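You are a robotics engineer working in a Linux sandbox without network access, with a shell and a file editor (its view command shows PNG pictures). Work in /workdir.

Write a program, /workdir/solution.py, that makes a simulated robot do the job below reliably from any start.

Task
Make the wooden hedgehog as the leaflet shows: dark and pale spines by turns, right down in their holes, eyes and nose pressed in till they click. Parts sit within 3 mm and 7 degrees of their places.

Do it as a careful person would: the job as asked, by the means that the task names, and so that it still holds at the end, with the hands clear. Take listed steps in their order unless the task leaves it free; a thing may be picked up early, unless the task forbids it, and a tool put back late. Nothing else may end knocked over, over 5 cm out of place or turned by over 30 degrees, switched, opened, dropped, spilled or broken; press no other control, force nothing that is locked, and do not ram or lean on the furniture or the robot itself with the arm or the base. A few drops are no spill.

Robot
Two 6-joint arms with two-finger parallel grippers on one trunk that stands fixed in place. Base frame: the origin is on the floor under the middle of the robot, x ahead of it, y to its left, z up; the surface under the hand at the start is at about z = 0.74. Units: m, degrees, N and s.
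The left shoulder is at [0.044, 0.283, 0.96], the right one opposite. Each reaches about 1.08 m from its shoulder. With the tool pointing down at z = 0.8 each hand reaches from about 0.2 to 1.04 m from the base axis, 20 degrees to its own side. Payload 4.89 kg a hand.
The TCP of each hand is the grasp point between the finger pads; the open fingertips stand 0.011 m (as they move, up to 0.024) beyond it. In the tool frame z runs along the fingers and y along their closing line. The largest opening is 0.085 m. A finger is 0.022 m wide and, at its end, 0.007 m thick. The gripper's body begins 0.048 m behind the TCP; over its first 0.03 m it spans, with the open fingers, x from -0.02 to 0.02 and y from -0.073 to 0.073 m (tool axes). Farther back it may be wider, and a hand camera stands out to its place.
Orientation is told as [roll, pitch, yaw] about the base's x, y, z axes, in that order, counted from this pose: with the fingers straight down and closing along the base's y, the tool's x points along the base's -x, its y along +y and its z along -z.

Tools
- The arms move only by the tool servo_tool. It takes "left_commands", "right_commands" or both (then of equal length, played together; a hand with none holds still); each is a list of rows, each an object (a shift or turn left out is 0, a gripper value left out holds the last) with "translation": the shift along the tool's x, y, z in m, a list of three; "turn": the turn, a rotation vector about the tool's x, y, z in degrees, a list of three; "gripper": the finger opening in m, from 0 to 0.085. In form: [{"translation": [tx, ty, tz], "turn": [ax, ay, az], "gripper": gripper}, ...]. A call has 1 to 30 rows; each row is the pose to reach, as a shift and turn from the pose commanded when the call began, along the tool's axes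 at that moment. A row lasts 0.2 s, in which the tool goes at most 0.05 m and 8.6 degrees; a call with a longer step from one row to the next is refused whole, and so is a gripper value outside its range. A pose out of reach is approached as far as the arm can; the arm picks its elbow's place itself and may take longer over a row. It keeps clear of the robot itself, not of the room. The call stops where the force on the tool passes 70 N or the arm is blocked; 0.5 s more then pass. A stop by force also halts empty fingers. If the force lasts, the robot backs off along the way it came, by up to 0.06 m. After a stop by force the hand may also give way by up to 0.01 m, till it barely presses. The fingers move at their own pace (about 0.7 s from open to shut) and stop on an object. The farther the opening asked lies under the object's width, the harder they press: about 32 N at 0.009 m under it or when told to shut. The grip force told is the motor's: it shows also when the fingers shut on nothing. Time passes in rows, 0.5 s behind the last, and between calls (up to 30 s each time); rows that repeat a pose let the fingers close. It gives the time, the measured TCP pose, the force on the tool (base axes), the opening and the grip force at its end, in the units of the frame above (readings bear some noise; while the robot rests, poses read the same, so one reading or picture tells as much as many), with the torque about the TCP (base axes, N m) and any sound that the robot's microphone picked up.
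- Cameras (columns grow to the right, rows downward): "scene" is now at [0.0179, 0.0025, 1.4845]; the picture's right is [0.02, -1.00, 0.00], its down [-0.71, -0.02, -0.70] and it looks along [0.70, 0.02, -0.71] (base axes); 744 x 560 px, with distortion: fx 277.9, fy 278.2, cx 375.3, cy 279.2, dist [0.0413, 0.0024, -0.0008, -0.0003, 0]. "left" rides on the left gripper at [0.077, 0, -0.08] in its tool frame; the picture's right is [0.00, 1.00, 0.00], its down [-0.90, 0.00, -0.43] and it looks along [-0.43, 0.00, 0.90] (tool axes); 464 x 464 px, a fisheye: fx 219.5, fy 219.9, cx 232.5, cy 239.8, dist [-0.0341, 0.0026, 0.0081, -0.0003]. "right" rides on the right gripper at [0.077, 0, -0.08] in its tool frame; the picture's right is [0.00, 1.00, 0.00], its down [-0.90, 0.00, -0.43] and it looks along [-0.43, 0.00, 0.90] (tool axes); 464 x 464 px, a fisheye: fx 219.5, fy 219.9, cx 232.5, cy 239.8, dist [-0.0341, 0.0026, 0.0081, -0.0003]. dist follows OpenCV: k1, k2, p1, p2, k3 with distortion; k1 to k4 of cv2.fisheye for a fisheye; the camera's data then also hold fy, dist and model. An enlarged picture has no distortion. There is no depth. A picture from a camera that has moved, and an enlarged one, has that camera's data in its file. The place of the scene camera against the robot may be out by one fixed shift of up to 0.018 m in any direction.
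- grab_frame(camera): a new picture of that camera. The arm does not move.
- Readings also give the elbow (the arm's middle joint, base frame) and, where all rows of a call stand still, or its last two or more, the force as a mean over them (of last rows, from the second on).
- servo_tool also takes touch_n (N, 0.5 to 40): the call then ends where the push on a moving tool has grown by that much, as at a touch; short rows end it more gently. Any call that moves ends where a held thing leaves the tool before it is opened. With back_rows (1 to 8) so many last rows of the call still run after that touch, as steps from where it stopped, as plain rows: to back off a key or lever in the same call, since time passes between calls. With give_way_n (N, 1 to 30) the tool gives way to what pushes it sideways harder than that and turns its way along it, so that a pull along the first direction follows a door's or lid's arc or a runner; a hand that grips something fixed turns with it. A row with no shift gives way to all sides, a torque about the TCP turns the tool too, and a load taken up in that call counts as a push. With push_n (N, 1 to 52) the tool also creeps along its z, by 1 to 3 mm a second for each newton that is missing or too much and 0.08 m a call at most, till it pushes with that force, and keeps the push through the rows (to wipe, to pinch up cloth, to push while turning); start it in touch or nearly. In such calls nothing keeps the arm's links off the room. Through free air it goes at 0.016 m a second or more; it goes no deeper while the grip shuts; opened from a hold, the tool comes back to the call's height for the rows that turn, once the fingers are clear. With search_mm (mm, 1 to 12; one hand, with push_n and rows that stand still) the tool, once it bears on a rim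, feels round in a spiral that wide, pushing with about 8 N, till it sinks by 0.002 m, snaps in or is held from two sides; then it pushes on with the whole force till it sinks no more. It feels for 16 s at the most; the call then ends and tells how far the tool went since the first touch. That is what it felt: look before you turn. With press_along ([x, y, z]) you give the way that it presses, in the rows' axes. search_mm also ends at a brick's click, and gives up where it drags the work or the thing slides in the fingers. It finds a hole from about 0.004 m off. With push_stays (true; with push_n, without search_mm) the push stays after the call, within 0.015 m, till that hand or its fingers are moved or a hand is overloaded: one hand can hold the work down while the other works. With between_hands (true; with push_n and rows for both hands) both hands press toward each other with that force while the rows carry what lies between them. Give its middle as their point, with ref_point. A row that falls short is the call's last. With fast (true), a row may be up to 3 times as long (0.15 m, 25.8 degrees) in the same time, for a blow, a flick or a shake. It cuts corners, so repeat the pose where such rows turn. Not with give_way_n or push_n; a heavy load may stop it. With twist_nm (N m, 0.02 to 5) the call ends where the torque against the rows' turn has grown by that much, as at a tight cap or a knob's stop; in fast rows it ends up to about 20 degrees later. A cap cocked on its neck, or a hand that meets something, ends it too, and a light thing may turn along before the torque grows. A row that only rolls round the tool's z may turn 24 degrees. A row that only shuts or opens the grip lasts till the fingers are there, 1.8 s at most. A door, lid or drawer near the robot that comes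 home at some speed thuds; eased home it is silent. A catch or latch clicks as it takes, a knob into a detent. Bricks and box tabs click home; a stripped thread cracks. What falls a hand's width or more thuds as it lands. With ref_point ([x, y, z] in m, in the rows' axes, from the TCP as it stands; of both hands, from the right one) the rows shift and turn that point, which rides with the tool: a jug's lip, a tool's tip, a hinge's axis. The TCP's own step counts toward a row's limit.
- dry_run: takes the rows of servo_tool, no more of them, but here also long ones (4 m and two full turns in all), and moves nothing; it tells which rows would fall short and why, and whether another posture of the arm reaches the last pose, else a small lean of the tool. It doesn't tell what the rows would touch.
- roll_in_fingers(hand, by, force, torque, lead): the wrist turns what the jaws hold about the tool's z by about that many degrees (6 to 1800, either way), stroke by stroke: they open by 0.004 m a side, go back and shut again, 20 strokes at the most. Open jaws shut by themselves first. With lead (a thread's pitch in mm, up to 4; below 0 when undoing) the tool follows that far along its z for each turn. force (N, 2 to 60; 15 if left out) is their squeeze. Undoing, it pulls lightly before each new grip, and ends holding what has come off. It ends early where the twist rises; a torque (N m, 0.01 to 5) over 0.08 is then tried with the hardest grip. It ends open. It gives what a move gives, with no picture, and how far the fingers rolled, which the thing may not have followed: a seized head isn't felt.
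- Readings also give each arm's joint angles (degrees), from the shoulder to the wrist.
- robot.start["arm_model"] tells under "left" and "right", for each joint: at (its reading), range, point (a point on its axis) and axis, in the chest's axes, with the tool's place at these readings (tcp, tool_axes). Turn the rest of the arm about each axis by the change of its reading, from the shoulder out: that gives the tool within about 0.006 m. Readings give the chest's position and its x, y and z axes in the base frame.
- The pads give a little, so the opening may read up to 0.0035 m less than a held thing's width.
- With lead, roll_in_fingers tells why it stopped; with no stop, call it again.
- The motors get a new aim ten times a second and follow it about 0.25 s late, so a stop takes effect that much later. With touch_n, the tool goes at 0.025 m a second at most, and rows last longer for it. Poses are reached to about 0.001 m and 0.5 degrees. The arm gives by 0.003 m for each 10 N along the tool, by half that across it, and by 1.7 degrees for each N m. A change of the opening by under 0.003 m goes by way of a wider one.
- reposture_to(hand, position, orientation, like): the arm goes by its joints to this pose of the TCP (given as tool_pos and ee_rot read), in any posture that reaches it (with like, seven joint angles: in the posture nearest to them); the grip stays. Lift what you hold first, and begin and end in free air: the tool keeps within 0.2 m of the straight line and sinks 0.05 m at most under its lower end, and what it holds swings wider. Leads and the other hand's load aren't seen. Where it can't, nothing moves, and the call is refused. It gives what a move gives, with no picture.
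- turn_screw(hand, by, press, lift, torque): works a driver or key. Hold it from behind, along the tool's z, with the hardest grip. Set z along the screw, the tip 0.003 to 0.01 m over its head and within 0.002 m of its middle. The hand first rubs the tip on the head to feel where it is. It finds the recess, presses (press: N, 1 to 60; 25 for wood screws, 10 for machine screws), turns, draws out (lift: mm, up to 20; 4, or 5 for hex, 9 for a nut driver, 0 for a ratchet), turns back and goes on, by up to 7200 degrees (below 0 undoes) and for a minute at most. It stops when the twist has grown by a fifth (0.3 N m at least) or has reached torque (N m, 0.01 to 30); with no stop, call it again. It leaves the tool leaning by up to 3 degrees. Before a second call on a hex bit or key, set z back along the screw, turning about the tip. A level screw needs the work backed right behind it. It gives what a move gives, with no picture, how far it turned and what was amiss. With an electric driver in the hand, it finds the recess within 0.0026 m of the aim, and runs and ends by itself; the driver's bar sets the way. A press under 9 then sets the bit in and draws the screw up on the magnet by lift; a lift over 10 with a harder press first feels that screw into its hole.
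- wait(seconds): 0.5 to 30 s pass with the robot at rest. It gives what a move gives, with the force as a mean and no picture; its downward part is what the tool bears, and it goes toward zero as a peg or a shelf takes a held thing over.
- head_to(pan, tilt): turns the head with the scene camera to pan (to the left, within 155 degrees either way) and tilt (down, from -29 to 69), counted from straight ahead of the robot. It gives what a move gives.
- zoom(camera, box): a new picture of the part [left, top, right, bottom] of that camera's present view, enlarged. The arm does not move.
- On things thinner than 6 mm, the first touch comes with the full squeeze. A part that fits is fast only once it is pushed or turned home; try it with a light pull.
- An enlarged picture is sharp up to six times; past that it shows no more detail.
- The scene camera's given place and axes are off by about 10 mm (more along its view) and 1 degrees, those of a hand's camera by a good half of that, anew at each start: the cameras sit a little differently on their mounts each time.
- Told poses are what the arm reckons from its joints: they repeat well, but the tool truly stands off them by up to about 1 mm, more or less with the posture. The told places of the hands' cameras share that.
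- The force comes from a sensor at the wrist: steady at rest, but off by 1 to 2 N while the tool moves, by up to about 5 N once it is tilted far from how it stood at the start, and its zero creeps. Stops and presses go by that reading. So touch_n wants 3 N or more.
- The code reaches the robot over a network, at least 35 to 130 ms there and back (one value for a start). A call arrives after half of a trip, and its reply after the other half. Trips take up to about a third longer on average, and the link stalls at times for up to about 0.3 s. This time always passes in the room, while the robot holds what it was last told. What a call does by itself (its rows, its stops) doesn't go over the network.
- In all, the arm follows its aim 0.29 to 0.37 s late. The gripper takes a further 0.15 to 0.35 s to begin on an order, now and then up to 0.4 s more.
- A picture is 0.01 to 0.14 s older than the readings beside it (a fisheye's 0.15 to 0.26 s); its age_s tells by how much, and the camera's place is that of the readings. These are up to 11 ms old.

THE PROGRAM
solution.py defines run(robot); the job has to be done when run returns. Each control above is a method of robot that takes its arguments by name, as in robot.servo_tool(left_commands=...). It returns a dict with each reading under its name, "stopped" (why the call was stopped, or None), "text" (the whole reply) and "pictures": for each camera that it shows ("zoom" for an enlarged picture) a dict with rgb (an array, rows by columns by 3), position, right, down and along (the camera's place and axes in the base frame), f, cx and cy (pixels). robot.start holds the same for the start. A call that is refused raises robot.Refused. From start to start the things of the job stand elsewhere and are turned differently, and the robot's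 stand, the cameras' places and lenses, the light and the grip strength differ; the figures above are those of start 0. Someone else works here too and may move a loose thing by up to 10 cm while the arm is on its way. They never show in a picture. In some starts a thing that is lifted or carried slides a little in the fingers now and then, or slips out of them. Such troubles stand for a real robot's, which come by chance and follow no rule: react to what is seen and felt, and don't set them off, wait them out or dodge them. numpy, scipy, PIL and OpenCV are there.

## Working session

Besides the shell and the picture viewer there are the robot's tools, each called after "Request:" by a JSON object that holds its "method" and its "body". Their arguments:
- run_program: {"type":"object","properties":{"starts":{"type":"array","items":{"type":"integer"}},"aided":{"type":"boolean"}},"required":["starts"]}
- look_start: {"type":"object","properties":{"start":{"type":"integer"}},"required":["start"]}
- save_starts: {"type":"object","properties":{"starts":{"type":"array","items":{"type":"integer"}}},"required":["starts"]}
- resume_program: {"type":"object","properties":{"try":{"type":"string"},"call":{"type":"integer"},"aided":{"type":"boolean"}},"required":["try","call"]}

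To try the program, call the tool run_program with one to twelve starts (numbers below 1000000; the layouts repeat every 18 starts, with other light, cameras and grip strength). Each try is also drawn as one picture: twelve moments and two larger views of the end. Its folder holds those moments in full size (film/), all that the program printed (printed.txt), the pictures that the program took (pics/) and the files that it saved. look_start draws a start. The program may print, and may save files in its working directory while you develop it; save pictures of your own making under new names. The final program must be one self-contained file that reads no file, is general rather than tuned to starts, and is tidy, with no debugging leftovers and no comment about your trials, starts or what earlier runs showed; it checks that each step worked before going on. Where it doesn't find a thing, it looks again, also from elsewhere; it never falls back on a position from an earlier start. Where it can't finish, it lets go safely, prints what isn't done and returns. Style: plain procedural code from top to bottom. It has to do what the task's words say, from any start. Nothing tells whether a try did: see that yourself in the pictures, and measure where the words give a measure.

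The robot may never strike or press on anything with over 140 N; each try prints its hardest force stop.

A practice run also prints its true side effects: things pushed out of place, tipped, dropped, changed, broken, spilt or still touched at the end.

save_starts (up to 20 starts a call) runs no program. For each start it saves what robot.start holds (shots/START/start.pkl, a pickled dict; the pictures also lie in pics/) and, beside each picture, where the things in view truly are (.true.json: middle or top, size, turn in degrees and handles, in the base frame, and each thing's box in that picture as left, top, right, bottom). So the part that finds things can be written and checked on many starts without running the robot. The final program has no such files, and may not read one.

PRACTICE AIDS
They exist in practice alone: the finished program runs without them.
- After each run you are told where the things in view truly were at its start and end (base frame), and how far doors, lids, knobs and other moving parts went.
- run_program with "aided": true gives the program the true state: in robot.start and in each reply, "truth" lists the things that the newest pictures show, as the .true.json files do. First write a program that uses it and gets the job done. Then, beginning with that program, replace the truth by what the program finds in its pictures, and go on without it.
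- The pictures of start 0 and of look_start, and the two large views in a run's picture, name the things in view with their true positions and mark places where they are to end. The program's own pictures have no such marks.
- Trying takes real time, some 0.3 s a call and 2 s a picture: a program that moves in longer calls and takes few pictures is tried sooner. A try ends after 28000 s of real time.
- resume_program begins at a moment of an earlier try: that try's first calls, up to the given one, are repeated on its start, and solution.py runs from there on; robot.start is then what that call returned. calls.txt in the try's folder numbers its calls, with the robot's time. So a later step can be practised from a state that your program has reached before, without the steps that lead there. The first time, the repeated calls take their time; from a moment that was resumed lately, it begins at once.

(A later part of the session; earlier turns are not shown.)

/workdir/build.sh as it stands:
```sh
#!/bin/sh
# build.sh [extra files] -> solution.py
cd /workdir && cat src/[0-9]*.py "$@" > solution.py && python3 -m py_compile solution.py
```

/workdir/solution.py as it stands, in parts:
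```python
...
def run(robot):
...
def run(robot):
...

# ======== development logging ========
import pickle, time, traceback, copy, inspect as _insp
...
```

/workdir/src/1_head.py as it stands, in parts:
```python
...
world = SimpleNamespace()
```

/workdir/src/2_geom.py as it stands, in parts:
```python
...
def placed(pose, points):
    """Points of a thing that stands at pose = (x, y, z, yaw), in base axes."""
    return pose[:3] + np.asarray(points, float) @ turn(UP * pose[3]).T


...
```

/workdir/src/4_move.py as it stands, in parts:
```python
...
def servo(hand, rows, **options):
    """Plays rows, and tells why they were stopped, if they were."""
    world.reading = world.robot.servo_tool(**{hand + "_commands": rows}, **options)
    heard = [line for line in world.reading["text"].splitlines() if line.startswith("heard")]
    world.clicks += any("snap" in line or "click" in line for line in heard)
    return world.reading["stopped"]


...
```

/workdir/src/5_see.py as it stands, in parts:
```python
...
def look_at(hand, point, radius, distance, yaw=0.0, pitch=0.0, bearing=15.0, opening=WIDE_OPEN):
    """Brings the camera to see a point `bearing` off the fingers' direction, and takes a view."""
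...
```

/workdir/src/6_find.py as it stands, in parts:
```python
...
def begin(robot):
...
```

```bash
cd /workdir && cat runs/011_start4/log.txt | cut -c1-190 | head -150; ls runs/011_start4
```

```text
   7   fit_body (v1) -> ([714.2 14.2 -1.0 172.9],0.97) [722.0 9.0 30.0 173.0 0.0]
   7  find_body left -> True
   7  >calibrate left
   9   fit_body (v2) -> ([716.3 16.7 -0.9 173.0],0.96) [722.0 9.0 30.0 173.0 0.0]
  14   fit_body (v3) -> ([714.0 4.5 3.0 172.9],0.99) [722.0 9.0 30.0 173.0 0.0]
  19   fit_body (v4) -> ([717.4 16.1 -1.8 172.9],0.97) [722.0 9.0 30.0 173.0 0.0]
  24   fit_body (v5) -> ([729.4 12.8 3.4 173.0],0.98) [722.0 9.0 30.0 173.0 0.0]
  24   fit_body (v2,v3,v4,v5) -> ([721.7 8.6 0.6 172.5],0.98) [722.0 9.0 30.0 173.0 0.0]
  24  calibrate -> True
  30  >find_rack left v6
  32  find_rack -> True
  38   fit_body (v8) -> ([720.4 7.6 4.6 172.9],0.98) [722.0 9.0 30.0 173.0 0.0]
  38  find_body right -> True
  38  >calibrate right
  40   fit_body (v9) -> ([720.7 6.3 4.6 172.9],0.99) [722.0 9.0 30.0 173.0 0.0]
  45   fit_body (v10) -> ([723.9 8.9 5.8 173.2],0.99) [722.0 9.0 30.0 173.0 0.0]
  50   fit_body (v11) -> ([718.8 7.4 4.0 172.7],0.98) [722.0 9.0 30.0 173.0 0.0]
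  54   fit_body (v12) -> ([722.1 7.0 6.4 173.2],0.98) [722.0 9.0 30.0 173.0 0.0]
  54   fit_body (v9,v10,v11,v12) -> ([723.3 7.9 0.7 172.6],0.99) [722.0 9.0 30.0 173.0 0.0]
  54  calibrate -> True
  61  >find_rack right v13
  63  find_rack -> True
  63  >inspect_bead right nose [647.0 -138.4 10.0]
  67   fit_ball (v15,v16) (nose[648.1 -138.8 16.2][0.0 0.0],0.82) by [0.1 0.0 -0.2] ERR [1.1 -0.8 -0.3] tilt 0/0
  67  inspect_bead -> nose[648.1 -138.8 17.0][0.0 0.0]
  67  >inspect_bead left eye [611.6 244.3 10.0]
  75   fit_ball (v17,v18) (eye[613.5 242.0 13.7][0.0 0.0],0.90) by [0.8 -0.2 -1.8] ERR [-0.5 0.0 -0.3] tilt 0/0
  75  inspect_bead -> eye[613.5 242.0 14.0][0.0 0.0]
  75  >inspect_bead left eye [647.7 148.7 10.0]
  79   fit_ball (v19,v20) (eye[647.6 147.4 13.4][0.0 0.0],0.70) by [-0.4 -0.0 -1.6] ERR [-0.4 0.4 -0.6] tilt 0/0
  79  inspect_bead -> eye[647.6 147.4 14.0][0.0 0.0]
  79  >do_step 0
  79   choose_plan (eye[613.5 242.0 14.0][0.0 0.0],eye[647.6 147.4 14.0][0.0 0.0]) eye[759.7 -9.5 44.2][0.0 0.0] -> {part=eye[613.5 242.0 14.0][0.0 0.0] hand=left grasp=eye[7.0 0.0 21.6][-0.
  79   >pick_up {part=eye[613.5 242.0 14.0][0.0 0.0] hand=left grasp=eye[7.0 0.0 21.6][-0.0 -0.0] axes=R[0.0 0.0 -20.0] merit=28.55}
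  83    fit_ball (v21) (eye[613.5 242.3 14.0][0.0 0.0],0.86) by [-0.1 0.3 0.0] ERR [-0.5 0.3 0.0] tilt 0/0
  86    move left [620.0 240.4 35.7] R[0.0 -0.2 -19.9] off [-0.0 0.5 0.1] 0.22 F [-0.6 -0.1 0.6] w 22.40  
  87    fingers 0 -> 11.20 F [-0.5 0.1 0.9] 38.80 
  89   pick_up -> True
  89   >insert left 0
  92    fit_body (v22) -> ([721.6 9.0 0.1 172.6],0.99) [722.0 9.0 30.0 173.0 0.0]
  93     fit_part (v23) (eye[758.1 -8.6 67.3][0.4 0.9],0.85,0.74) by [0.2 -0.5 0.3] ERR [0.1 0.3 0.3] tilt 1/1
  93    look_at_load left -> True
  93    fit_body (v24) -> ([721.8 8.9 0.6 172.6],0.96) [722.0 9.0 30.0 173.0 0.0]
  96    move left [762.8 -12.8 66.6] R[0.6 0.2 -45.0] off [0.3 0.5 0.3] 0.46 F [-0.6 -0.2 0.7] w 11.20  
  97    fingers 16.50 -> 16.60 F [-0.8 -0.1 0.3] 0.10 
  99   insert -> True
  99   fit_body (v25) -> ([722.0 8.9 0.6 172.6],0.97) [722.0 9.0 30.0 173.0 0.0]
  99   fit_ball (v25) (eye[758.7 -8.4 42.3][0.0 0.0],0.87) by [0.3 0.1 4.4] ERR [-0.3 -0.4 -0.7] tilt 0/0
  99   >press_bead 0 (left,right)
 101    fit_body (v26) -> ([721.7 9.2 0.5 172.5],0.95) [722.0 9.0 30.0 173.0 0.0]
 103    fingers 0 -> 0.00 F [0.3 -0.4 0.0] 31.20 
 106    move left [758.7 -8.1 70.3] R[0.2 -0.2 -19.8] off [0.6 0.2 5.0] 0.35 F [-2.5 1.1 10.4] w 0.00  heard: snap
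 107    move left [757.9 -8.0 94.9] R[0.1 -0.1 -19.8] off [-0.8 0.1 -5.4] 0.14 F [-0.2 -0.3 -0.4] w 0.00  
 107   press_bead -> True
 107  do_step -> True
 107  >do_step 1
 107   choose_plan (eye[647.6 147.4 14.0][0.0 0.0]) eye[761.4 16.7 44.7][0.0 0.0] -> {part=eye[647.6 147.4 14.0][0.0 0.0] hand=right grasp=eye[7.0 0.0 21.6][-0.0 -0.0] axes=R[0.0 0.0 0.0] me
 107   >pick_up {part=eye[647.6 147.4 14.0][0.0 0.0] hand=right grasp=eye[7.0 0.0 21.6][-0.0 -0.0] axes=R[0.0 0.0 0.0] merit=28.08}
 117    fit_ball (v27) (eye[649.2 146.2 14.0][0.0 0.0],0.96) by [1.6 -1.2 0.0] ERR [1.2 -0.8 0.0] tilt 0/0
 119    move right [656.3 145.3 35.6] R[0.1 0.1 -0.0] off [0.1 -0.9 -0.0] 0.14 F [0.5 -0.1 0.5] w 22.40  
 120    fingers 0 -> 11.20 F [0.2 0.1 0.7] 38.70 
 122   pick_up -> True
 122   >insert right 1
 124    fit_body (v28) -> ([723.4 7.8 0.6 172.6],0.98) [722.0 9.0 30.0 173.0 0.0]
 126     fit_part (v29) (eye[763.0 15.1 68.5][1.9 -2.6],0.86,0.84) by [-0.2 -0.1 0.2] ERR [1.9 -0.7 0.5] tilt 3/4
 126    look_at_load right -> True
 126    fit_body (v30) -> ([723.4 7.8 0.5 172.7],0.99) [722.0 9.0 30.0 173.0 0.0]
 129    move right [768.4 20.5 66.3] R[-2.9 -0.5 29.8] off [0.1 0.1 0.0] 0.18 F [-0.1 0.3 0.3] w 11.20  
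 130    fingers 16.50 -> 16.60 F [0.0 0.2 0.1] 0.00 
 132   insert -> True
 132   fit_body (v31) -> ([723.7 8.0 0.7 172.6],0.99) [722.0 9.0 30.0 173.0 0.0]
 132   fit_ball (v31) (eye[763.4 15.6 42.6][0.0 0.0],0.92) by [0.0 0.1 4.7] ERR [1.4 -0.4 -0.4] tilt 0/0
 132   >press_bead 1 (right,left)
 134    fit_body (v32) -> ([723.3 7.8 0.6 172.7],0.99) [722.0 9.0 30.0 173.0 0.0]
 136    fingers 0 -> 0.00 F [0.2 0.4 0.0] 31.90 
 139    move right [763.1 15.7 70.1] R[0.2 -0.2 15.0] off [0.1 0.2 4.6] 0.28 F [-2.3 -1.2 9.5] w 0.00  heard: snap
 140    move right [762.6 15.7 95.0] R[0.2 -0.1 15.0] off [-0.5 0.0 -5.1] 0.10 F [0.0 0.1 -0.5] w 0.00  
 140   press_bead -> True
 140  do_step -> True
 140  >do_step 2
 140   choose_plan (nose[648.1 -138.8 17.0][0.0 0.0]) nose[791.2 -0.8 37.1][0.0 0.0] -> {part=nose[648.1 -138.8 17.0][0.0 0.0] hand=left grasp=nose[7.0 0.0 21.6][-0.0 -0.0] axes=R[0.0 0.0 -2
 140   >pick_up {part=nose[648.1 -138.8 17.0][0.0 0.0] hand=left grasp=nose[7.0 0.0 21.6][-0.0 -0.0] axes=R[0.0 0.0 -25.0] merit=34.21}
 150    fit_ball (v33) (nose[646.6 -137.7 17.0][0.0 0.0],0.95) by [-1.6 1.1 0.0] ERR [-0.4 0.3 0.5] tilt 0/0
 152    move left [653.7 -140.8 39.3] R[-0.2 0.0 -25.1] off [0.8 -0.2 0.7] 0.22 F [-0.2 0.2 0.6] w 25.90  
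 153    fingers 0 -> 15.40 F [-0.7 0.1 1.0] 38.80 
 155   pick_up -> True
 155   >insert left 2
 158    fit_body (v34) -> ([721.5 8.9 -0.3 172.6],0.94) [722.0 9.0 30.0 173.0 0.0]
 159     fit_part (v35) (nose[788.6 -0.2 59.7][-0.7 0.1],0.84,0.76) by [0.2 -0.4 0.2] ERR [-0.4 -0.2 0.2] tilt 1/0
 159    look_at_load left -> True
 159    fit_body (v36) -> ([722.0 9.3 0.3 172.4],0.93) [722.0 9.0 30.0 173.0 0.0]
 162    move left [798.4 -1.2 63.5] R[0.4 1.1 -5.2] off [0.5 -1.0 4.6] 0.18 F [-2.5 1.3 9.0] w 15.40  
 164    move left [798.0 -0.9 90.1] R[0.4 1.0 -5.2] off [-0.4 0.3 -4.5] 0.10 F [-0.2 -0.2 -0.4] w 15.40  
 165    fit_body (v37) -> ([721.6 8.7 -0.1 172.3],0.99) [722.0 9.0 30.0 173.0 0.0]
 166     fit_part (v38) (nose[789.6 -0.1 59.2][0.3 0.6],0.80,0.82) by [-0.1 -0.0 -0.2] ERR [-0.4 0.8 0.7] tilt 1/1
 166    look_at_load left -> True
 166    fit_body (v39) -> ([722.1 9.2 0.3 172.4],0.93) [722.0 9.0 30.0 173.0 0.0]
 169    move left [798.1 -0.6 59.2] R[0.3 1.0 -5.2] off [-0.2 -0.1 0.1] 0.20 F [-1.0 -0.2 -0.2] w 15.40  
 171    fingers 20.50 -> 20.80 F [-0.2 0.2 0.4] 0.00 
 172   insert -> True
 172   fit_body (v40) -> ([722.1 9.1 0.3 172.4],0.93) [722.0 9.0 30.0 173.0 0.0]
 172   fit_ball (v40) (nose[790.1 -0.2 33.6][0.0 0.0],0.91) by [0.2 -0.2 3.8] ERR [0.1 -0.2 -0.9] tilt 0/0
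 172   >press_bead 2 (left,right)
 176    fit_body (v41) -> ([721.7 9.2 0.6 172.4],0.97) [722.0 9.0 30.0 173.0 0.0]
 177    fingers 0 -> 0.00 F [0.3 -0.2 0.4] 31.70 
 181    move left [789.5 0.6 64.7] R[0.5 0.2 -90.2] off [-0.1 0.5 5.0] 0.57 F [-2.3 0.8 9.3] w 0.00  heard: snap
 182    move left [789.3 0.8 90.1] R[0.4 0.2 -90.2] off [-0.2 0.2 -4.6] 0.10 F [-0.1 -0.2 0.0] w 0.00  
 182   press_bead -> True
 182  do_step -> True
 182  >do_step 3
 182   choose_plan (pale[741.4 -215.9 32.0][0.0 0.0],pale[741.5 -175.9 32.0][0.0 0.0]) pale[726.7 8.5 69.4][12.0 -1.6] -> {part=pale[741.4 -215.9 32.0][0.0 0.0] hand=right grasp=pale[0.0 0.0
 182   >pick_up {part=pale[741.4 -215.9 32.0][0.0 0.0] hand=right grasp=pale[0.0 0.0 22.1][-0.0 -0.0] axes=R[0.0 0.0 50.0] merit=35.56}
 190    fit_part (v42) (pale[740.9 -216.2 32.0][0.1 0.0],0.18,0.97) by [-0.6 -0.3 0.0] ERR [0.9 -1.2 0.2] tilt 0/0
 194    move right [741.5 -216.3 54.2] R[-0.2 -0.1 50.2] off [0.6 -0.1 0.1] 0.30 F [0.0 0.0 0.1] w 22.10  
 195    fingers 0 -> 12.20 F [-1.1 0.5 0.2] 38.50 
 198   pick_up -> True
 198   >insert right 3
 200    fit_body (v43) -> ([723.5 8.0 -0.1 172.5],0.99) [722.0 9.0 30.0 173.0 0.0]
 202     fit_part (v44) (pale[735.8 5.8 101.0][13.4 -4.6],0.89,0.94) by [0.1 0.7 0.5] ERR [1.2 -1.1 0.9] tilt 14/14
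 202    look_at_load right -> True
 202    fit_body (v45) -> ([723.7 7.8 0.5 172.4],0.99) [722.0 9.0 30.0 173.0 0.0]
 205    move right [733.6 8.1 99.5] R[2.1 10.2 17.9] off [-0.5 0.0 -0.3] 0.09 F [0.4 0.0 0.0] w 12.20  
 206    move right [732.4 8.5 91.1] R[2.2 10.3 17.9] off [0.7 0.1 2.7] 0.12 F [-1.2 0.1 6.0] w 12.20  
 208    fingers 16.50 -> 16.30 F [0.6 0.3 -0.3] 0.20 
 210    move right [745.3 6.7 152.8] R[2.2 10.3 17.9] off [-0.7 0.0 -2.5] 0.00 F [0.2 0.2 -0.4] w 16.30  
 210   insert -> True
 210   fit_body (v46) -> ([723.6 8.1 0.6 172.5],0.99) [722.0 9.0 30.0 173.0 0.0]
 210   fit_part (v46) (pale[728.8 7.4 70.0][11.9 -1.6],0.31,0.96) by [0.2 0.0 0.6] ERR [0.9 -0.9 1.0] tilt 12/12
 210  do_step -> True
 210  >do_step 4
 210   choose_plan (dark[739.8 155.2 32.0][0.0 0.0],dark[739.9 195.2 32.0][0.0 0.0]) dark[724.0 -18.2 64.0][9.8 -15.5] -> {part=dark[739.8 155.2 32.0][0.0 0.0] hand=right grasp=dark[-0.0 0.0
 210   >pick_up {part=dark[739.8 155.2 32.0][0.0 0.0] hand=right grasp=dark[-0.0 0.0 22.1][-10.0 -0.0] axes=R[0.0 -10.0 25.0] merit=34.49}
 214    fit_part (v47) (dark[740.5 154.0 32.0][-0.0 -0.3],0.15,0.87) by [0.7 -1.1 0.0] ERR [0.5 -1.0 0.2] tilt 0/0
 217    move right [737.0 152.4 53.8] R[0.2 -10.1 24.7] off [-0.0 0.0 0.0] 0.35 F [0.5 0.3 0.1] w 22.40  
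 219    fingers 0 -> 12.20 F [0.5 0.3 0.1] 38.50 
 221   pick_up -> True
 221   >insert right 4
 224    fit_body (v48) -> ([723.5 8.6 -0.2 172.4],0.86) [722.0 9.0 30.0 173.0 0.0]
 226     fit_part (v49) (dark[731.4 -25.4 93.4][12.0 -14.8],0.91,0.89) by [0.4 0.4 -0.4] ERR [1.5 1.0 0.1] tilt 19/20
 226    look_at_load right -> True
 226    fit_body (v50) -> ([723.8 8.5 0.1 172.4],0.81) [722.0 9.0 30.0 173.0 0.0]
 229    move right [725.2 -30.6 92.2] R[14.3 -22.2 63.0] off [-0.0 0.1 -0.1] 0.13 F [2.8 -0.5 0.3] w 12.20  
 230    move right [723.3 -28.1 83.3] R[14.3 -22.3 63.0] off [0.0 -0.5 2.0] 0.07 F [2.9 -1.3 4.6] w 12.20  
 232    fingers 16.50 -> 16.30 F [1.4 -0.6 0.2] 0.10 
 234   insert -> True
 234   fit_body (v51) -> ([723.4 8.0 0.1 172.2],0.78) [722.0 8.0 30.0 172.0 0.0]
 234   fit_part (v51) (dark[724.1 -18.2 61.8][11.3 -16.8],0.21,0.97) by [-0.4 0.6 -1.4] ERR [1.1 0.9 -1.6] tilt 20/21
 234  do_step -> True
 234  >do_step 5
 234   choose_plan (dark[739.9 195.2 32.0][0.0 0.0],dark[781.8 155.1 32.0][0.0 0.0]) dark[730.8 33.2 63.5][13.6 12.3] -> {part=dark[739.9 195.2 32.0][0.0 0.0] hand=left grasp=dark[0.0 0.0 22
calls.txt
film
film.png
log.pkl
log.txt
pics
printed.txt
solution.py
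```

View /workdir/start0/pics/000_scene.png

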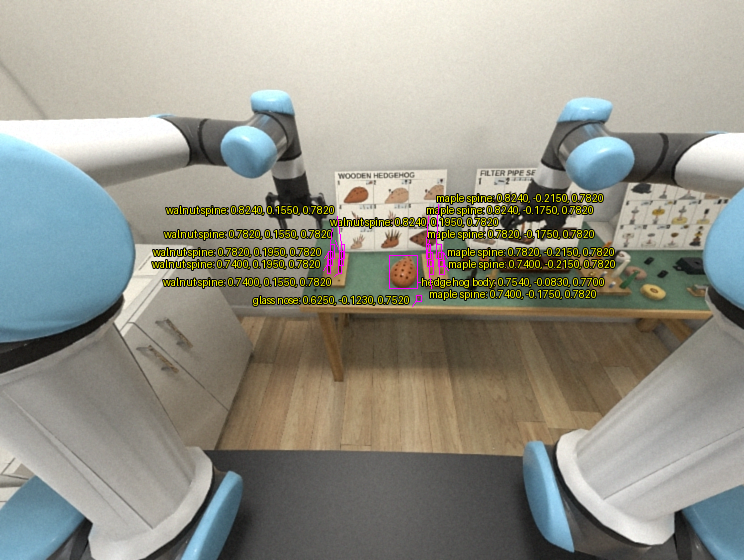

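```bash
cd /workdir && cat dev/cover.py; cat solution.py | tail -60; cat runs/012_start4/printed.txt | head -50
```

```text
import time,sys
for f in ('1_head','2_geom','3_plan'): exec(open(f'src/{f}.py').read())
LAY=[(754,-83,164,740,155),(812,41,-85,790,205),(721,-44,66,740,105),(773,-95,3,740,105),(722,9,173,740,155),(757,55,88,790,205),(790,-19,34,790,155),(757,12,-160,790,155),(835,-15,-84,790,155),(772,-41,-79,740,105),(716,-21,-100,740,155),(723,4,-32,740,155),(744,11,6,740,155),(831,-107,-111,790,105),(718,4,132,740,155),(741,53,26,740,155),(791,66,13,790,155),(802,-78,-156,790,105)]
def setup(s):
    bx,by,yaw,x0,y0=LAY[s]
    world.body=np.array([bx,by,0,yaw],float); world.racks=[np.array([x0+18,y0+20,0,0.]),np.array([x0+18,y0+20-370,0,0.])]
    world.parts=[make_part(k,placed(r,sl),UP) for k,r in zip(SPINES,world.racks) for sl in RACK_SLOTS]
    world.clutter=np.zeros((0,4)); world.leaflet=x0+115; world.filled=[0,1,2]
if __name__=='__main__':
  for s in eval(sys.argv[1]):
    setup(s); t=time.time(); o=[]
    for st in range(3,15):
        k=STEPS[st][0]; hand='left' if k=='dark' else 'right'
        part=[p for p in world.parts if p.kind==k][0]
        th=obstacles(part); th=th[th[:,2]>25]; best=None
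        for lean in (0,10,20,30,40,50):
          for off in (-6,0,6):
            g=make_grasp(k,lean,off,float(sys.argv[2]))
            b=best_pose(hand,g,seated_part(st,world.body),16,th)
            if b.merit<0 and best: continue
            a=best_pose(hand,g,part,22,th)
            m=min(a.merit,b.merit)
            if best is None or m>best[0]: best=(m,lean,off,b.room,getattr(b,'spare',-1),a.room)
        o.append('%d/%d:%.1f,%d'%best[1:5] if best[0]>0 else 'XXXX')
        world.parts=[p for p in world.parts if p is not part]; world.filled.append(st)
    print(s,LAY[s][:3],' '.join(o),'%.0fs'%(time.time()-t),flush=True)
            c = moved(cloud, pivot, m)
            dots.append(project(v, contour(project(v, c, m[6:]), c, 6)[0], m[6:]))
        DEV.views[v.id]["dots"].append((np.concatenate(dots).astype(np.float32), share_on_edges(p), pivot))
    return m, p

_NAMES = {"dark": "walnut", "pale": "maple", "eye": "eye", "nose": "nose"}
def _fit_logged(fn):
    def w(views, part, *a, **k):
        r = fn(views, part, *a, **k)
        if _insp.stack()[1].function not in ("<genexpr>", "<listcomp>"):
            c = r[0].foot + r[0].axis * {"eye": 10, "nose": 12.5}.get(part.kind, 38.25)
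            t = _truth(_NAMES[part.kind], c)
            say(fn.__name__, views, r, "by", r[0].foot - part.foot, *(("ERR", c - t[:3], "tilt %.0f/%.0f" % (angle_between(r[0].axis, UP), t[4])) if len(t) else ()))
        return r
    return w
fit_part, fit_ball = _fit_logged(fit_part), _fit_logged(fit_ball)

_fit_body = fit_body
def fit_body(views, *a, **k):
    r = _fit_body(views, *a, **k)
    say("fit_body", views, "->", r[:2], *_truth("body"))
    return r

_move = move
def move(hand, stops, **k):
    r = _move(hand, stops, **k)
    p, R = tool_pose(hand)
    e, a = p - stops[-1][0], length(turn_vector(R.T @ stops[-1][1]))
    extra = [l for l in world.reading["text"].split("\n") if "reach" in l or "heard" in l]
    if r or k.get("touch") or length(e) > 2.5 or extra or DEV.verbose:
        say("move", hand, p, R, "off", e, a, "F", np.array(world.reading[hand + "_ft_force"]), "w", opening_of(hand), (r or "")[:60], " ".join(extra)[:100])
    return r
DEV.verbose = False

_set_fingers = set_fingers
def set_fingers(hand, opening):
    _set_fingers(hand, opening)
    say("fingers", opening, "->", opening_of(hand), "F", np.array(world.reading[hand + "_ft_force"]), world.reading[hand + "_grasp_force"], " ".join(l for l in world.reading["text"].split("\n") if "heard" in l))

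for _n in "calibrate find_rack inspect_bead inspect_spine pick_up insert press_bead relocate drag_body do_step find_part check_work put_in_rack reseat".split(): _trace(_n, True)
for _n in "find_body choose_plan plan_drag look_at_load".split(): _trace(_n)

class _Spy:
    def __init__(self, robot): self._r = robot
    def __getattr__(self, n):
        f = getattr(self._r, n)
        if n != "zoom": return f
        def z(**k):
            r = f(**k); DEV.truth = r.get("truth"); return r
        return z

_run = run
def run(robot):
    try:
        _run(_Spy(robot))
    except Exception:
        print(traceback.format_exc())
    pickle.dump(DEV.views, open("log.pkl", "wb"))
    say("cams", *[world.camera[h].error for h in HANDS], *world.origin.values())
    print("END filled", len(world.filled), "views", len(DEV.views), "robot %.0fs real %.0fs" % (world.reading["time"], time.time() - DEV.t0))
END filled 0 views 0 robot 180s real 159s
```

```bash
cd /workdir && cat runs/011_start4/log.txt | cut -c1-170 | sed -n 150,400p | grep -v "choose_plan\|pick_up\|do_step ->\|look_at_load" | grep -v "fingers 16" | head -150
```

```text
 243    fit_part (v52) (dark[739.1 195.7 32.0][-1.1 0.1],0.19,0.89) by [-0.3 0.3 0.0] ERR [-1.1 0.7 0.2] tilt 1/0
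 246    move left [739.0 195.2 54.2] R[0.1 -0.2 -19.9] off [-0.1 -0.5 0.1] 0.25 F [-0.2 -0.1 0.2] w 22.10  
 248    fingers 0 -> 11.50 F [-0.5 0.0 0.2] 38.40 
 250   >insert left 5
 254    fit_body (v53) -> ([721.4 8.2 -0.2 172.2],0.89) [722.0 8.0 30.0 172.0 0.0]
 255     fit_part (v54) (dark[735.8 39.3 93.6][12.8 11.3],0.88,0.89) by [-0.3 -1.3 -0.4] ERR [-0.9 0.3 -0.6] tilt 17/17
 255    fit_body (v55) -> ([721.6 8.3 -0.0 172.2],0.81) [722.0 8.0 30.0 172.0 0.0]
 258    move left [737.5 41.2 93.5] R[-16.2 -9.9 -81.6] off [0.2 -0.4 0.3] 0.10 F [0.3 0.7 -0.2] w 11.50  
 260    move left [735.6 39.7 84.3] R[-16.2 -9.9 -81.6] off [1.0 0.6 2.1] 0.08 F [1.1 2.0 4.3] w 11.50  
 263    move left [749.6 52.8 143.9] R[-16.2 -9.9 -81.6] off [-1.4 -0.9 -2.7] 0.00 F [-0.1 -0.3 -0.3] w 16.30  
 263   insert -> True
 263   fit_body (v56) -> ([721.5 8.4 -0.1 172.1],0.83) [722.0 8.0 30.0 172.0 0.0]
 263   fit_part (v56) (dark[728.9 32.8 61.2][14.5 11.7],0.26,0.94) by [-0.5 -0.5 -2.0] ERR [-0.5 -1.1 -2.1] tilt 19/19
 263  >do_step 6
 268    fit_part (v57) (dark[781.0 195.5 32.0][-0.6 0.2],0.14,0.85) by [-0.6 0.3 0.0] ERR [-1.1 0.5 0.2] tilt 1/0
 272    move left [780.9 195.5 54.1] R[0.0 -0.2 -50.1] off [-0.1 0.0 0.0] 0.22 F [-0.7 0.2 0.3] w 22.40  
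 273    fingers 0 -> 12.20 F [-0.7 -0.1 0.6] 38.70 
 276   >insert left 6
 278    fit_body (v58) -> ([722.0 8.6 -0.2 172.2],0.92) [722.0 8.0 30.0 172.0 0.0]
 280     fit_part (v59) (dark[702.3 11.7 104.1][-0.8 -1.3],0.73,0.93) by [0.6 0.4 -1.9] ERR [0.2 0.5 -1.6] tilt 2/2
 280    fit_body (v60) -> ([721.8 8.5 0.2 172.2],0.94) [722.0 8.0 30.0 172.0 0.0]
 283    move left [698.5 12.2 108.1] R[-1.2 -2.4 -10.0] off [-0.2 -0.3 2.0] 0.20 F [1.0 -0.4 5.1] w 11.50  
 286    fit_body (v61) -> ([722.0 8.4 -0.2 172.2],0.92) [722.0 8.0 30.0 172.0 0.0]
 288     fit_part (v62) (dark[701.7 11.3 104.7][-0.7 0.4],0.81,0.96) by [0.9 -0.2 -0.4] ERR [1.5 0.3 -2.0] tilt 1/3
 288    fit_body (v63) -> ([722.0 8.5 0.1 172.2],0.94) [722.0 8.0 30.0 172.0 0.0]
 291    move left [697.9 12.9 108.2] R[-1.0 -3.0 -10.0] off [0.7 0.5 1.7] 0.13 F [0.4 -0.4 3.1] w 11.50  
 292    move left [697.2 12.5 95.3] R[-0.9 -3.0 -10.0] off [-0.3 0.1 0.4] 0.04 F [0.2 1.5 6.0] w 11.50  
 296   insert -> True
 296   fit_body (v64) -> ([721.4 8.5 0.2 172.2],0.94) [721.0 8.0 30.0 172.0 0.0]
 296   fit_part (v64) (dark[701.0 11.2 70.2][0.0 -0.3],0.26,0.90) by [-0.1 0.1 -3.1] ERR [0.0 0.1 -2.6] tilt 0/2
 296  >do_step 7
 305    fit_part (v65) (pale[741.3 -175.9 32.0][0.1 -0.1],0.19,0.94) by [-0.3 0.0 0.0] ERR [1.3 -0.9 0.2] tilt 0/0
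 308    move right [736.3 -177.3 54.7] R[0.0 0.2 20.1] off [-0.3 0.3 0.6] 0.22 F [-0.1 0.1 0.0] w 22.40  
 310    fingers 0 -> 12.20 F [-0.1 0.2 0.1] 38.80 
 312   >insert right 7
 314    fit_body (v66) -> ([723.3 8.4 -0.3 172.4],0.97) [721.0 8.0 30.0 172.0 0.0]
 316     fit_part (v67) (pale[697.8 -26.4 95.6][-2.3 -15.0],0.89,0.97) by [0.6 -0.2 -1.1] ERR [2.4 -0.0 -0.5] tilt 15/16
 316    fit_body (v68) -> ([723.4 8.2 0.3 172.4],0.90) [721.0 8.0 30.0 172.0 0.0]
 318    move right [690.5 -30.0 96.8] R[11.5 -12.3 30.5] off [-0.1 -0.1 0.5] 0.34 F [0.7 -0.3 0.0] w 11.50  
 320    move right [691.4 -27.2 86.9] R[11.5 -12.5 30.5] off [0.1 -0.4 1.8] 0.21 F [0.9 -1.3 4.6] w 11.50  
 324    move right [687.3 -44.4 147.4] R[11.5 -12.3 30.5] off [-0.2 0.3 -2.7] 0.00 F [0.6 -0.7 -0.1] w 16.30  
 324   insert -> True
 324   fit_body (v69) -> ([723.2 8.1 0.2 172.5],0.90) [721.0 8.0 30.0 172.0 0.0]
 324   fit_part (v69) (pale[698.5 -19.0 65.0][-3.6 -16.5],0.22,0.96) by [0.1 0.2 -0.8] ERR [1.8 0.1 -1.2] tilt 17/17
 324  >do_step 8
 328    fit_part (v70) (pale[783.3 -215.7 32.0][0.1 0.0],0.18,0.96) by [-0.2 0.2 0.0] ERR [1.3 -0.7 0.2] tilt 0/0
 332    move right [778.6 -218.4 53.8] R[-0.3 -0.1 29.8] off [-0.3 -0.2 -0.3] 0.37 F [0.0 -0.1 0.1] w 22.40  
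 333    fingers 0 -> 12.20 F [0.3 -0.1 -0.3] 39.10 
 336   >insert right 8
 339    fit_body (v71) -> ([722.9 7.3 0.3 172.5],0.99) [721.0 8.0 30.0 172.0 0.0]
 341     fit_part (v72) (pale[706.8 48.1 97.8][-0.9 14.3],0.89,0.94) by [1.4 0.4 -0.2] ERR [1.7 -0.4 0.7] tilt 14/15
 341    fit_body (v73) -> ([723.2 7.5 0.6 172.5],0.96) [721.0 8.0 30.0 172.0 0.0]
 344    move right [702.6 53.1 95.2] R[-13.4 -11.0 -46.1] off [-0.2 0.1 0.0] 0.10 F [-0.7 0.7 -0.4] w 12.20  
 345    move right [702.8 50.6 86.0] R[-13.3 -11.1 -46.1] off [0.1 0.7 2.0] 0.19 F [-1.3 2.3 5.7] w 12.20  
 349   insert -> True
 349   fit_body (v74) -> ([723.1 7.6 0.3 172.4],0.94) [721.0 8.0 30.0 172.0 0.0]
 349   fit_part (v74) (pale[705.8 40.8 66.1][-0.5 17.7],0.30,0.96) by [0.2 -0.0 0.4] ERR [0.8 -0.1 -0.1] tilt 18/17
 349  >do_step 9
 354    fit_part (v75) (pale[783.2 -175.6 32.0][0.0 0.0],0.15,0.97) by [-0.3 0.3 0.0] ERR [1.2 -0.6 0.2] tilt 0/0
 358    move right [783.4 -175.8 53.4] R[-0.2 -0.2 20.0] off [0.2 -0.2 -0.7] 0.28 F [0.1 -0.2 0.2] w 22.40  
 359    fingers 0 -> 12.20 F [0.1 0.2 0.5] 38.80 
 361   >insert right 9
 362    move right [783.9 -176.5 161.2] R[-0.2 -0.2 20.0] off [133.9 -193.9 -8.6] 31.25 F [-0.2 -0.2 -0.2] w 0.00 stopped in row 3 (right hand): the held thing left the t
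 362   insert -> False
 366    fit_part (v76) (pale[825.0 -215.6 32.0][0.2 0.1],0.26,0.97) by [-0.5 0.3 0.0] ERR [1.0 -0.6 0.2] tilt 0/0
 369    move right [825.0 -216.1 53.9] R[0.0 0.0 50.3] off [0.0 -0.5 -0.2] 0.30 F [0.2 0.0 0.5] w 22.10  
 371    fingers 0 -> 12.20 F [0.5 -0.2 0.3] 38.30 
 373   >insert right 9
 376    fit_body (v77) -> ([723.3 7.7 0.0 172.3],0.97) [721.0 8.0 30.0 172.0 0.0]
 378     fit_part (v78) (pale[669.0 14.2 101.2][-14.2 -0.8],0.88,0.96) by [0.5 0.5 0.2] ERR [1.5 -0.9 0.2] tilt 14/15
 378    fit_body (v79) -> ([723.3 7.6 0.3 172.4],0.96) [721.0 8.0 30.0 172.0 0.0]
 381    move right [667.3 16.8 98.5] R[-5.5 -15.1 2.8] off [0.3 0.1 -0.7] 0.26 F [-2.2 -0.6 0.0] w 12.20  
 382    move right [669.3 16.4 90.6] R[-5.5 -15.3 2.8] off [-0.6 0.1 2.6] 0.21 F [-2.9 -0.3 3.8] w 12.20  
 386   insert -> True
 386   fit_body (v80) -> ([723.2 7.8 0.5 172.4],0.96) [722.0 8.0 30.0 172.0 0.0]
 386   fit_part (v80) (pale[675.2 14.0 69.5][-17.5 2.1],0.26,0.96) by [0.3 -0.2 0.1] ERR [1.1 -0.7 0.3] tilt 18/18
 386  >do_step 10
 394    fit_part (v81) (dark[781.2 155.3 32.0][-0.2 -0.2],0.23,0.86) by [-0.4 0.3 0.0] ERR [-0.8 0.2 0.2] tilt 0/0
 398    move left [776.5 157.6 54.4] R[-0.1 -0.1 -20.0] off [-0.0 0.6 0.3] 0.14 F [-0.3 -0.3 0.6] w 22.40  
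 400    fingers 0 -> 11.50 F [-0.2 -0.3 0.9] 38.80 
 402   >insert left 10
 405    fit_body (v82) -> ([722.2 9.2 -0.7 172.4],0.93) [722.0 8.0 30.0 172.0 0.0]
 407     fit_part (v83) (dark[665.9 -19.8 91.6][-16.5 -13.4],0.89,0.95) by [1.5 0.9 -0.9] ERR [1.0 0.9 -0.9] tilt 22/21
 407    fit_body (v84) -> ([722.2 8.8 -0.1 172.3],0.89) [722.0 8.0 30.0 172.0 0.0]
 410    move left [658.0 -25.1 93.0] R[6.0 -20.5 24.0] off [-0.5 -0.6 2.1] 0.22 F [-1.2 -1.5 4.7] w 11.50  
 413    fit_body (v85) -> ([722.1 8.8 -0.6 172.2],0.94) [721.0 8.0 30.0 172.0 0.0]
 415     fit_part (v86) (dark[665.4 -20.7 92.3][-15.4 -13.3],0.89,0.91) by [0.5 0.3 -0.5] ERR [1.7 0.9 -1.1] tilt 21/22
 415    fit_body (v87) -> ([721.9 8.8 0.0 172.2],0.93) [721.0 8.0 30.0 172.0 0.0]
 418    move left [656.7 -25.0 92.3] R[5.9 -22.2 24.0] off [-0.0 0.0 1.3] 0.48 F [0.1 -0.1 2.3] w 11.50  
 419    move left [659.5 -22.5 80.9] R[6.0 -22.0 24.0] off [-0.5 -0.2 0.7] 0.21 F [0.2 -0.3 6.2] w 11.50  
 423   insert -> True
 423   fit_body (v88) -> ([721.7 9.0 -0.2 172.2],0.93) [721.0 8.0 30.0 172.0 0.0]
 423   fit_part (v88) (dark[672.6 -13.2 60.0][-18.5 -14.3],0.46,0.94) by [1.0 0.7 -1.9] ERR [1.3 1.2 -2.6] tilt 24/25
 423  >do_step 11
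 428    fit_part (v89) (dark[823.3 195.3 32.0][-1.3 0.4],0.19,0.89) by [-0.0 0.1 0.0] ERR [-1.0 0.4 0.2] tilt 1/0
 432    move left [819.1 198.0 54.0] R[0.3 -0.1 -30.1] off [0.2 0.2 -0.1] 0.33 F [-0.2 -0.2 0.4] w 22.40  
 433    fingers 0 -> 12.20 F [-0.2 -0.3 0.5] 39.20 
 436   >insert left 11
 438    fit_body (v90) -> ([721.7 8.2 -0.5 172.2],0.95) [721.0 8.0 30.0 172.0 0.0]
 440     fit_part (v91) (dark[673.7 51.4 91.8][-11.5 16.7],0.88,0.93) by [0.5 -1.0 -0.9] ERR [-0.4 -0.6 -0.6] tilt 20/20
 440    fit_body (v92) -> ([721.4 8.2 -0.1 172.2],0.94) [721.0 8.0 30.0 172.0 0.0]
 443    move left [670.0 57.4 91.9] R[-4.0 -20.8 -45.1] off [-0.0 0.4 1.3] 0.24 F [0.3 -0.9 1.8] w 12.20  
 444    move left [672.4 54.2 81.1] R[-3.9 -20.7 -45.1] off [-0.0 0.7 1.3] 0.19 F [-1.9 2.1 6.5] w 12.20  
 448    move left [659.1 72.9 139.3] R[-4.3 -20.5 -44.9] off [0.2 -1.1 -2.9] 0.39 F [0.4 0.1 0.0] w 16.30  
 448   insert -> True
 448   fit_body (v93) -> ([721.3 7.7 -0.3 172.1],0.93) [721.0 8.0 30.0 172.0 0.0]
 448   fit_part (v93) (dark[680.9 41.9 59.9][-11.8 17.1],0.30,0.94) by [0.7 -0.7 -2.3] ERR [0.8 -1.1 -2.5] tilt 21/22
 448  >do_step 12
 451    fit_part (v94) (dark[823.2 155.6 32.0][-1.3 0.1],0.10,0.85) by [0.0 0.6 0.0] ERR [-1.0 0.6 0.2] tilt 1/0
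 454    move left [823.4 155.3 54.1] R[-0.3 0.1 -19.6] off [0.2 -0.3 0.0] 0.51 F [0.1 -0.1 -0.3] w 22.40  
 456    fingers 0 -> 12.20 F [-0.1 -0.2 -0.2] 38.90 
 458   >insert left 12
 461    fit_body (v95) -> ([722.1 8.3 0.2 172.1],0.95) [721.0 8.0 30.0 172.0 0.0]
 463     fit_part (v96) (dark[640.4 19.4 86.8][-25.8 2.0],0.84,0.87) by [1.4 0.5 -1.2] ERR [1.0 -0.2 -1.0] tilt 26/26
 463    fit_body (v97) -> ([721.7 8.4 -0.0 172.1],0.93) [721.0 8.0 30.0 172.0 0.0]
 466    move left [636.1 20.9 86.7] R[-1.1 -27.7 -8.3] off [0.1 0.2 -0.2] 0.10 F [1.6 0.4 0.9] w 11.50  
 467    move left [640.6 20.1 77.8] R[-1.1 -27.6 -8.3] off [-0.7 0.1 1.2] 0.20 F [-1.4 0.2 3.9] w 11.50  
 468    move left [640.5 19.8 77.6] R[-0.9 -28.0 -8.3] off [-1.7 -0.1 2.8] 0.26 F [-7.2 3.0 10.3] w 11.50  
 472    move left [612.5 24.2 132.2] R[-1.0 -28.1 -8.3] off [2.0 0.2 -3.7] 0.00 F [-0.1 -0.1 -0.2] w 16.30  
 472   insert -> True
 472   fit_body (v98) -> ([721.9 8.6 -0.2 172.2],0.92) [721.0 8.0 30.0 172.0 0.0]
 472   fit_part (v98) (dark[653.8 17.8 54.0][-28.3 4.1],0.25,0.87) by [1.9 -0.6 -3.7] ERR [3.0 0.5 -4.0] tilt 29/31
 472  >do_step 13
 480    fit_part (v99) (pale[825.2 -175.8 32.0][0.2 0.0],0.22,0.95) by [-0.4 0.2 0.0] ERR [1.3 -0.8 0.2] tilt 0/0
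 484    move right [820.9 -177.9 54.4] R[0.1 0.2 20.0] off [0.4 -0.4 0.3] 0.22 F [-0.3 0.0 0.0] w 22.40  
 485    fingers 0 -> 12.20 F [0.1 -0.1 -0.2] 39.40 
 487   >insert right 13
 490    fit_body (v100) -> ([723.9 8.0 -0.2 172.2],0.93) [721.0 8.0 30.0 172.0 0.0]
 492     fit_part (v101) (pale[638.7 -12.6 81.3][-27.4 -10.8],0.89,0.62) by [-0.0 -0.3 -0.3] ERR [0.9 0.4 0.2] tilt 30/30
 492    fit_body (v102) -> ([723.7 7.9 0.3 172.2],0.87) [721.0 8.0 30.0 172.0 0.0]
 495    move right [634.3 -14.3 78.1] R[-9.6 -29.8 37.7] off [-0.0 -0.5 -0.8] 0.16 F [0.0 -1.2 -0.5] w 12.20  
 496    move right [639.2 -12.1 71.7] R[-9.7 -29.8 37.7] off [-0.6 -0.4 2.8] 0.06 F [-3.7 -2.0 3.5] w 12.20  
 500   insert -> True
 500   fit_body (v103) -> ([724.3 8.5 0.2 172.1],0.86) [722.0 9.0 30.0 172.0 0.0]
 500   fit_part (v103) (pale[654.3 -5.2 52.1][-30.2 -10.0],0.21,0.96) by [1.1 0.5 -1.6] ERR [3.1 1.1 -1.2] tilt 32/33
 500  >do_step 14
 508   fit_body (v104) -> ([722.4 8.8 -0.2 171.8],0.94) [722.0 9.0 30.0 172.0 0.0]
 508  find_body left -> True
 508  cams [-5.9 5.1 2.3 -0.4 -0.0 0.4] [-3.5 0.6 5.3 -0.0 0.6 0.6] [0.0 0.0 740.6] [0.0 0.0 740.7]
```

```bash
cd /workdir && python3 - <<'E'
s=open('runs/012_start4/solution.py').read()
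i=s.rfind('def run(robot):',0,s.find('# ======== development'))
print(s[i:s.find('# ======== development')])
E
head -c 2500 runs/012_start4/log.txt; ls runs/012_start4
```

```text
def run(robot):
    begin(robot)
    h="left"; rng=np.random.default_rng(1); out=[]
    for k in range(8):
        R=turn([*rng.normal(0,12,2),0])@tool_axes(rng.uniform(-60,30)); p=np.array([720,30,200])+rng.normal(0,20,3); a=-R[:,2]
        move(h,[(p+a*70,R)]); move(h,[(p+a*19,R)],step=20)
        R=turn(rng.normal(0,1.5,3))@R; p=p+rng.normal(0,1,3); row=[]
        for d in (9,5,3,1,1,-3):
            move(h,[(p+a*d,R)],step=4)
            q,Q=tool_pose(h); e=(q+Q[:,2]*50-p-a*d-R[:,2]*50)@R
            row.append(_f(e)+"%.1f"%length(turn_vector(R.T@Q)))
        servo(h,[{}]*3); q,Q=tool_pose(h); row.append(_f((q+Q[:,2]*50-p-a*d-R[:,2]*50)@R))
        say(*row); row=[]
        move(h,[(p+a*70,R)]); move(h,[(p+a*19+rng.normal(0,1,3),turn(rng.normal(0,1.5,3))@R)],step=20); move(h,[(p+a*9,R)],step=4)
        for d in (5,3,1,1,-3):
            q,Q=tool_pose(h); shift(h,p+a*d+R[:,2]*50-q-Q[:,2]*50,step=4)
            q,Q=tool_pose(h); e=(q+Q[:,2]*50-p-a*d-R[:,2]*50)@R
            row.append(_f(e)+"%.1f"%length(turn_vector(R.T@Q)))
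        say("   shift only:   ",*row)


  12  [-0.5 -0.3 -0.1]0.2 [0.6 -0.3 0.2]0.2 [0.6 0.0 0.2]0.6 [-0.1 0.1 0.0]0.2 [-0.4 0.3 0.0]0.4 [0.3 -0.2 -0.1]0.4 [0.3 -0.1 -0.2]
  22     shift only:    [0.4 0.6 0.3]0.5 [-0.3 -0.3 -0.9]0.5 [0.4 0.1 0.5]0.5 [-0.5 -0.0 0.2]0.5 [0.4 0.2 -0.1]0.5
  35  [-0.4 -0.3 0.0]0.3 [-0.1 0.6 -0.3]0.3 [0.3 -0.1 -0.1]0.3 [0.1 0.4 0.7]0.5 [0.1 -1.4 -0.1]0.6 [-0.0 0.1 -0.0]0.3 [-0.0 0.1 -0.1]
  46     shift only:    [-0.4 -0.0 0.1]0.2 [-0.6 0.1 0.1]0.2 [0.7 -0.6 0.4]0.2 [-0.4 0.4 -0.0]0.2 [-0.4 0.0 -0.6]0.2
  58  [-0.3 0.5 0.5]0.2 [-0.6 -0.3 -0.9]0.6 [0.2 -0.5 0.4]0.2 [-0.0 0.3 -0.4]0.2 [0.1 0.1 0.5]0.5 [0.8 0.1 -0.5]0.2 [0.7 0.2 -0.5]
  68     shift only:    [0.1 -0.1 0.1]0.2 [0.9 -0.4 -0.1]0.2 [-0.8 0.3 -0.2]0.2 [-0.2 -0.7 0.1]0.2 [0.5 1.0 -0.1]0.2
  81  [-0.1 0.6 -0.1]0.4 [0.8 -0.4 -0.4]0.2 [0.2 0.3 0.0]0.2 [-0.7 -1.0 0.1]0.6 [0.5 0.8 0.4]0.4 [-0.4 -0.1 -0.3]0.2 [-0.3 -0.2 -0.5]
  91     shift only:    [-0.1 -0.4 -0.6]0.1 [0.3 0.3 -0.2]0.1 [0.0 -0.4 -0.2]0.1 [-0.5 0.7 0.1]0.1 [-0.3 0.2 0.2]0.1
 104  [0.0 0.3 0.5]0.3 [0.0 -0.4 -0.2]0.2 [0.2 0.1 -0.3]0.2 [-0.8 0.4 0.6]0.3 [0.8 0.1 -0.5]0.5 [-0.1 0.0 0.1]0.2 [-0.1 -0.0 -0.0]
 114     shift only:    [0.0 -0.7 0.2]0.5 [-0.5 0.2 -0.2]0.5 [0.2 -0.2 0.1]0.5 [0.2 -0.2 0.1]0.5 [-0.6 0.5 0.0]0.5
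 126  [-0.1 0.9 -0.2]0.3 [-0.1 -0.2 0.2]0.4 [0.4 -0.2 0.2]0.5 [-0.3 -0.1 0.1]0.3 [0.1 0.0 0.1]0.4 [0.1 -0.3 -0.9]0.4 [0.0 -0.2 -0.9]
 136     shift only:    [-0.8 0.4 0.4]0.2 [0.7 0.0 -0.6]0.2 [-0.2 -0.5 0.6]0.2 [-0.1 -0.2 -0.5]0.2 [-0.0 0.3 0.0]0.2
 148  [-0.3 0.2 -0.0]0.3 [-0.5 -0.1 -0.2]0.4 [0.0 -0.3 -0.6]0.3 [-0.1 -0.0 0.8]0.4 [0.5 0.2 -0.2]0.3 [-0.5 0.3 0.0]0.3 [-0.5 0.2 -0.0]
 158     shift only:    [0.2 0.1 0.1]0.1 [-0.4 -0.4 -0.0]0.1 [0.8 0.3 0.7]0.1 [0.2 0.2 -0.7]0.1 [-0.8 0.4 0.6]0.1
 170  [0.4 0.3 0.4]0.4 [-0.2 -0.3 -0.4]0.4 [0.2 0.1 0.8]0.4 [-0.2 -0.6 -0.2]0.3 [0.9 0.3 -0.6]0.4 [-0.6 0.1 0.6]0.2 [-0.5 0.0 0.6]
 180     shift only:    [-0.9 0.1 -0.0]0.2 [-0.3 -0.3 0.3]0.2 [0.6 -0.2 0.4]0.2 [-0.3 0.1 0.3]0.2 [0.5 0.4 -0.7]0.2
 180  cams [0.0 0.0 0.0 0.0 0.0 0.0] [0.0 0.0 0.0 0.0 0.0 0.0] [0.0 0.0 740.0] [0.0 0.0 740.0]
calls.txt
film
film.png
log.pkl
log.txt
pics
printed.txt
solution.py
```

```bash
cd /workdir && cat > /tmp/r1.py <<'E'


def run(robot):
    begin(robot)
    h="left"; rng=np.random.default_rng(1); out=[]
    world.body=np.array([722,9,0,172.6])
    look_at(h, placed(world.body,[5,0,45]),60,170,0,0,15)
    total=np.zeros(3)
    for k in range(30):
        d=np.array([0,0,3.0]) if k<20 else np.array([0,0,3.0])
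        t=[0,0,0] if k<20 else [0.5,0.5,0]
        servo(h,[{"translation":(d/1000).tolist(),"turn":t},{},{}])
        r1=world.reading
        r=world.robot.zoom(camera=h,box=[172,120,292,240])
        out.append(dict(a={k:v for k,v in r1.items() if k!="pictures"},b={k:v for k,v in r.items() if k!="pictures"},p=r["pictures"]["zoom"]))
    pickle.dump(out,open("probe.pkl","wb"))
E
./build.sh /tmp/r1.py dev/log.py
```

```text
(no output)
```

Request:
{"method": "run_program", "body": {"starts": [4], "aided": true}}

```text
start 4: the program ran to its end; ended at 47 s after 63 calls; force stops 0; side effects: none; picture: runs/013_start4/film.png
truly, at the start (base frame, m): hedgehog body middle [0.722, 0.009, 0.77], turned 173.0 degrees; walnut spine middle [0.74, 0.195, 0.782], turned -90.0 degrees; maple spine middle [0.74, -0.175, 0.782], turned -90.0 degrees; walnut spine middle [0.74, 0.155, 0.782], turned -90.0 degrees; maple spine middle [0.74, -0.215, 0.782], turned -90.0 degrees; walnut spine middle [0.782, 0.195, 0.782], turned -90.0 degrees; maple spine middle [0.782, -0.175, 0.782], turned -90.0 degrees; walnut spine middle [0.782, 0.155, 0.782], turned -90.0 degrees; maple spine middle [0.782, -0.215, 0.782], turned -90.0 degrees; walnut spine middle [0.824, 0.195, 0.782], turned -90.0 degrees; maple spine middle [0.824, -0.175, 0.782], turned -90.0 degrees; walnut spine middle [0.824, 0.155, 0.782], turned -90.0 degrees; maple spine middle [0.824, -0.215, 0.782], turned -90.0 degrees; glass eye middle [0.614, 0.242, 0.75], turned -117.0 degrees; glass eye middle [0.648, 0.147, 0.75], turned 165.0 degrees; glass nose middle [0.647, -0.138, 0.752], turned 144.0 degrees
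truly, at the end (base frame, m): hedgehog body middle [0.722, 0.009, 0.77], turned 173.0 degrees; walnut spine middle [0.74, 0.195, 0.782], turned -90.0 degrees; maple spine middle [0.74, -0.175, 0.782], turned -90.0 degrees; walnut spine middle [0.74, 0.155, 0.782], turned -90.0 degrees; maple spine middle [0.74, -0.215, 0.782], turned -90.0 degrees; walnut spine middle [0.782, 0.195, 0.782], turned -90.0 degrees; maple spine middle [0.782, -0.175, 0.782], turned -90.0 degrees; walnut spine middle [0.782, 0.155, 0.782], turned -90.0 degrees; maple spine middle [0.782, -0.215, 0.782], turned -90.0 degrees; walnut spine middle [0.824, 0.195, 0.782], turned -90.0 degrees; maple spine middle [0.824, -0.175, 0.782], turned -90.0 degrees; walnut spine middle [0.824, 0.155, 0.782], turned -90.0 degrees; maple spine middle [0.824, -0.215, 0.782], turned -90.0 degrees; glass eye middle [0.614, 0.242, 0.75], turned -117.0 degrees; glass eye middle [0.648, 0.147, 0.75], turned 165.0 degrees; glass nose middle [0.647, -0.138, 0.752], turned 144.0 degrees
END filled 0 views 1 robot 47s real 68s
```

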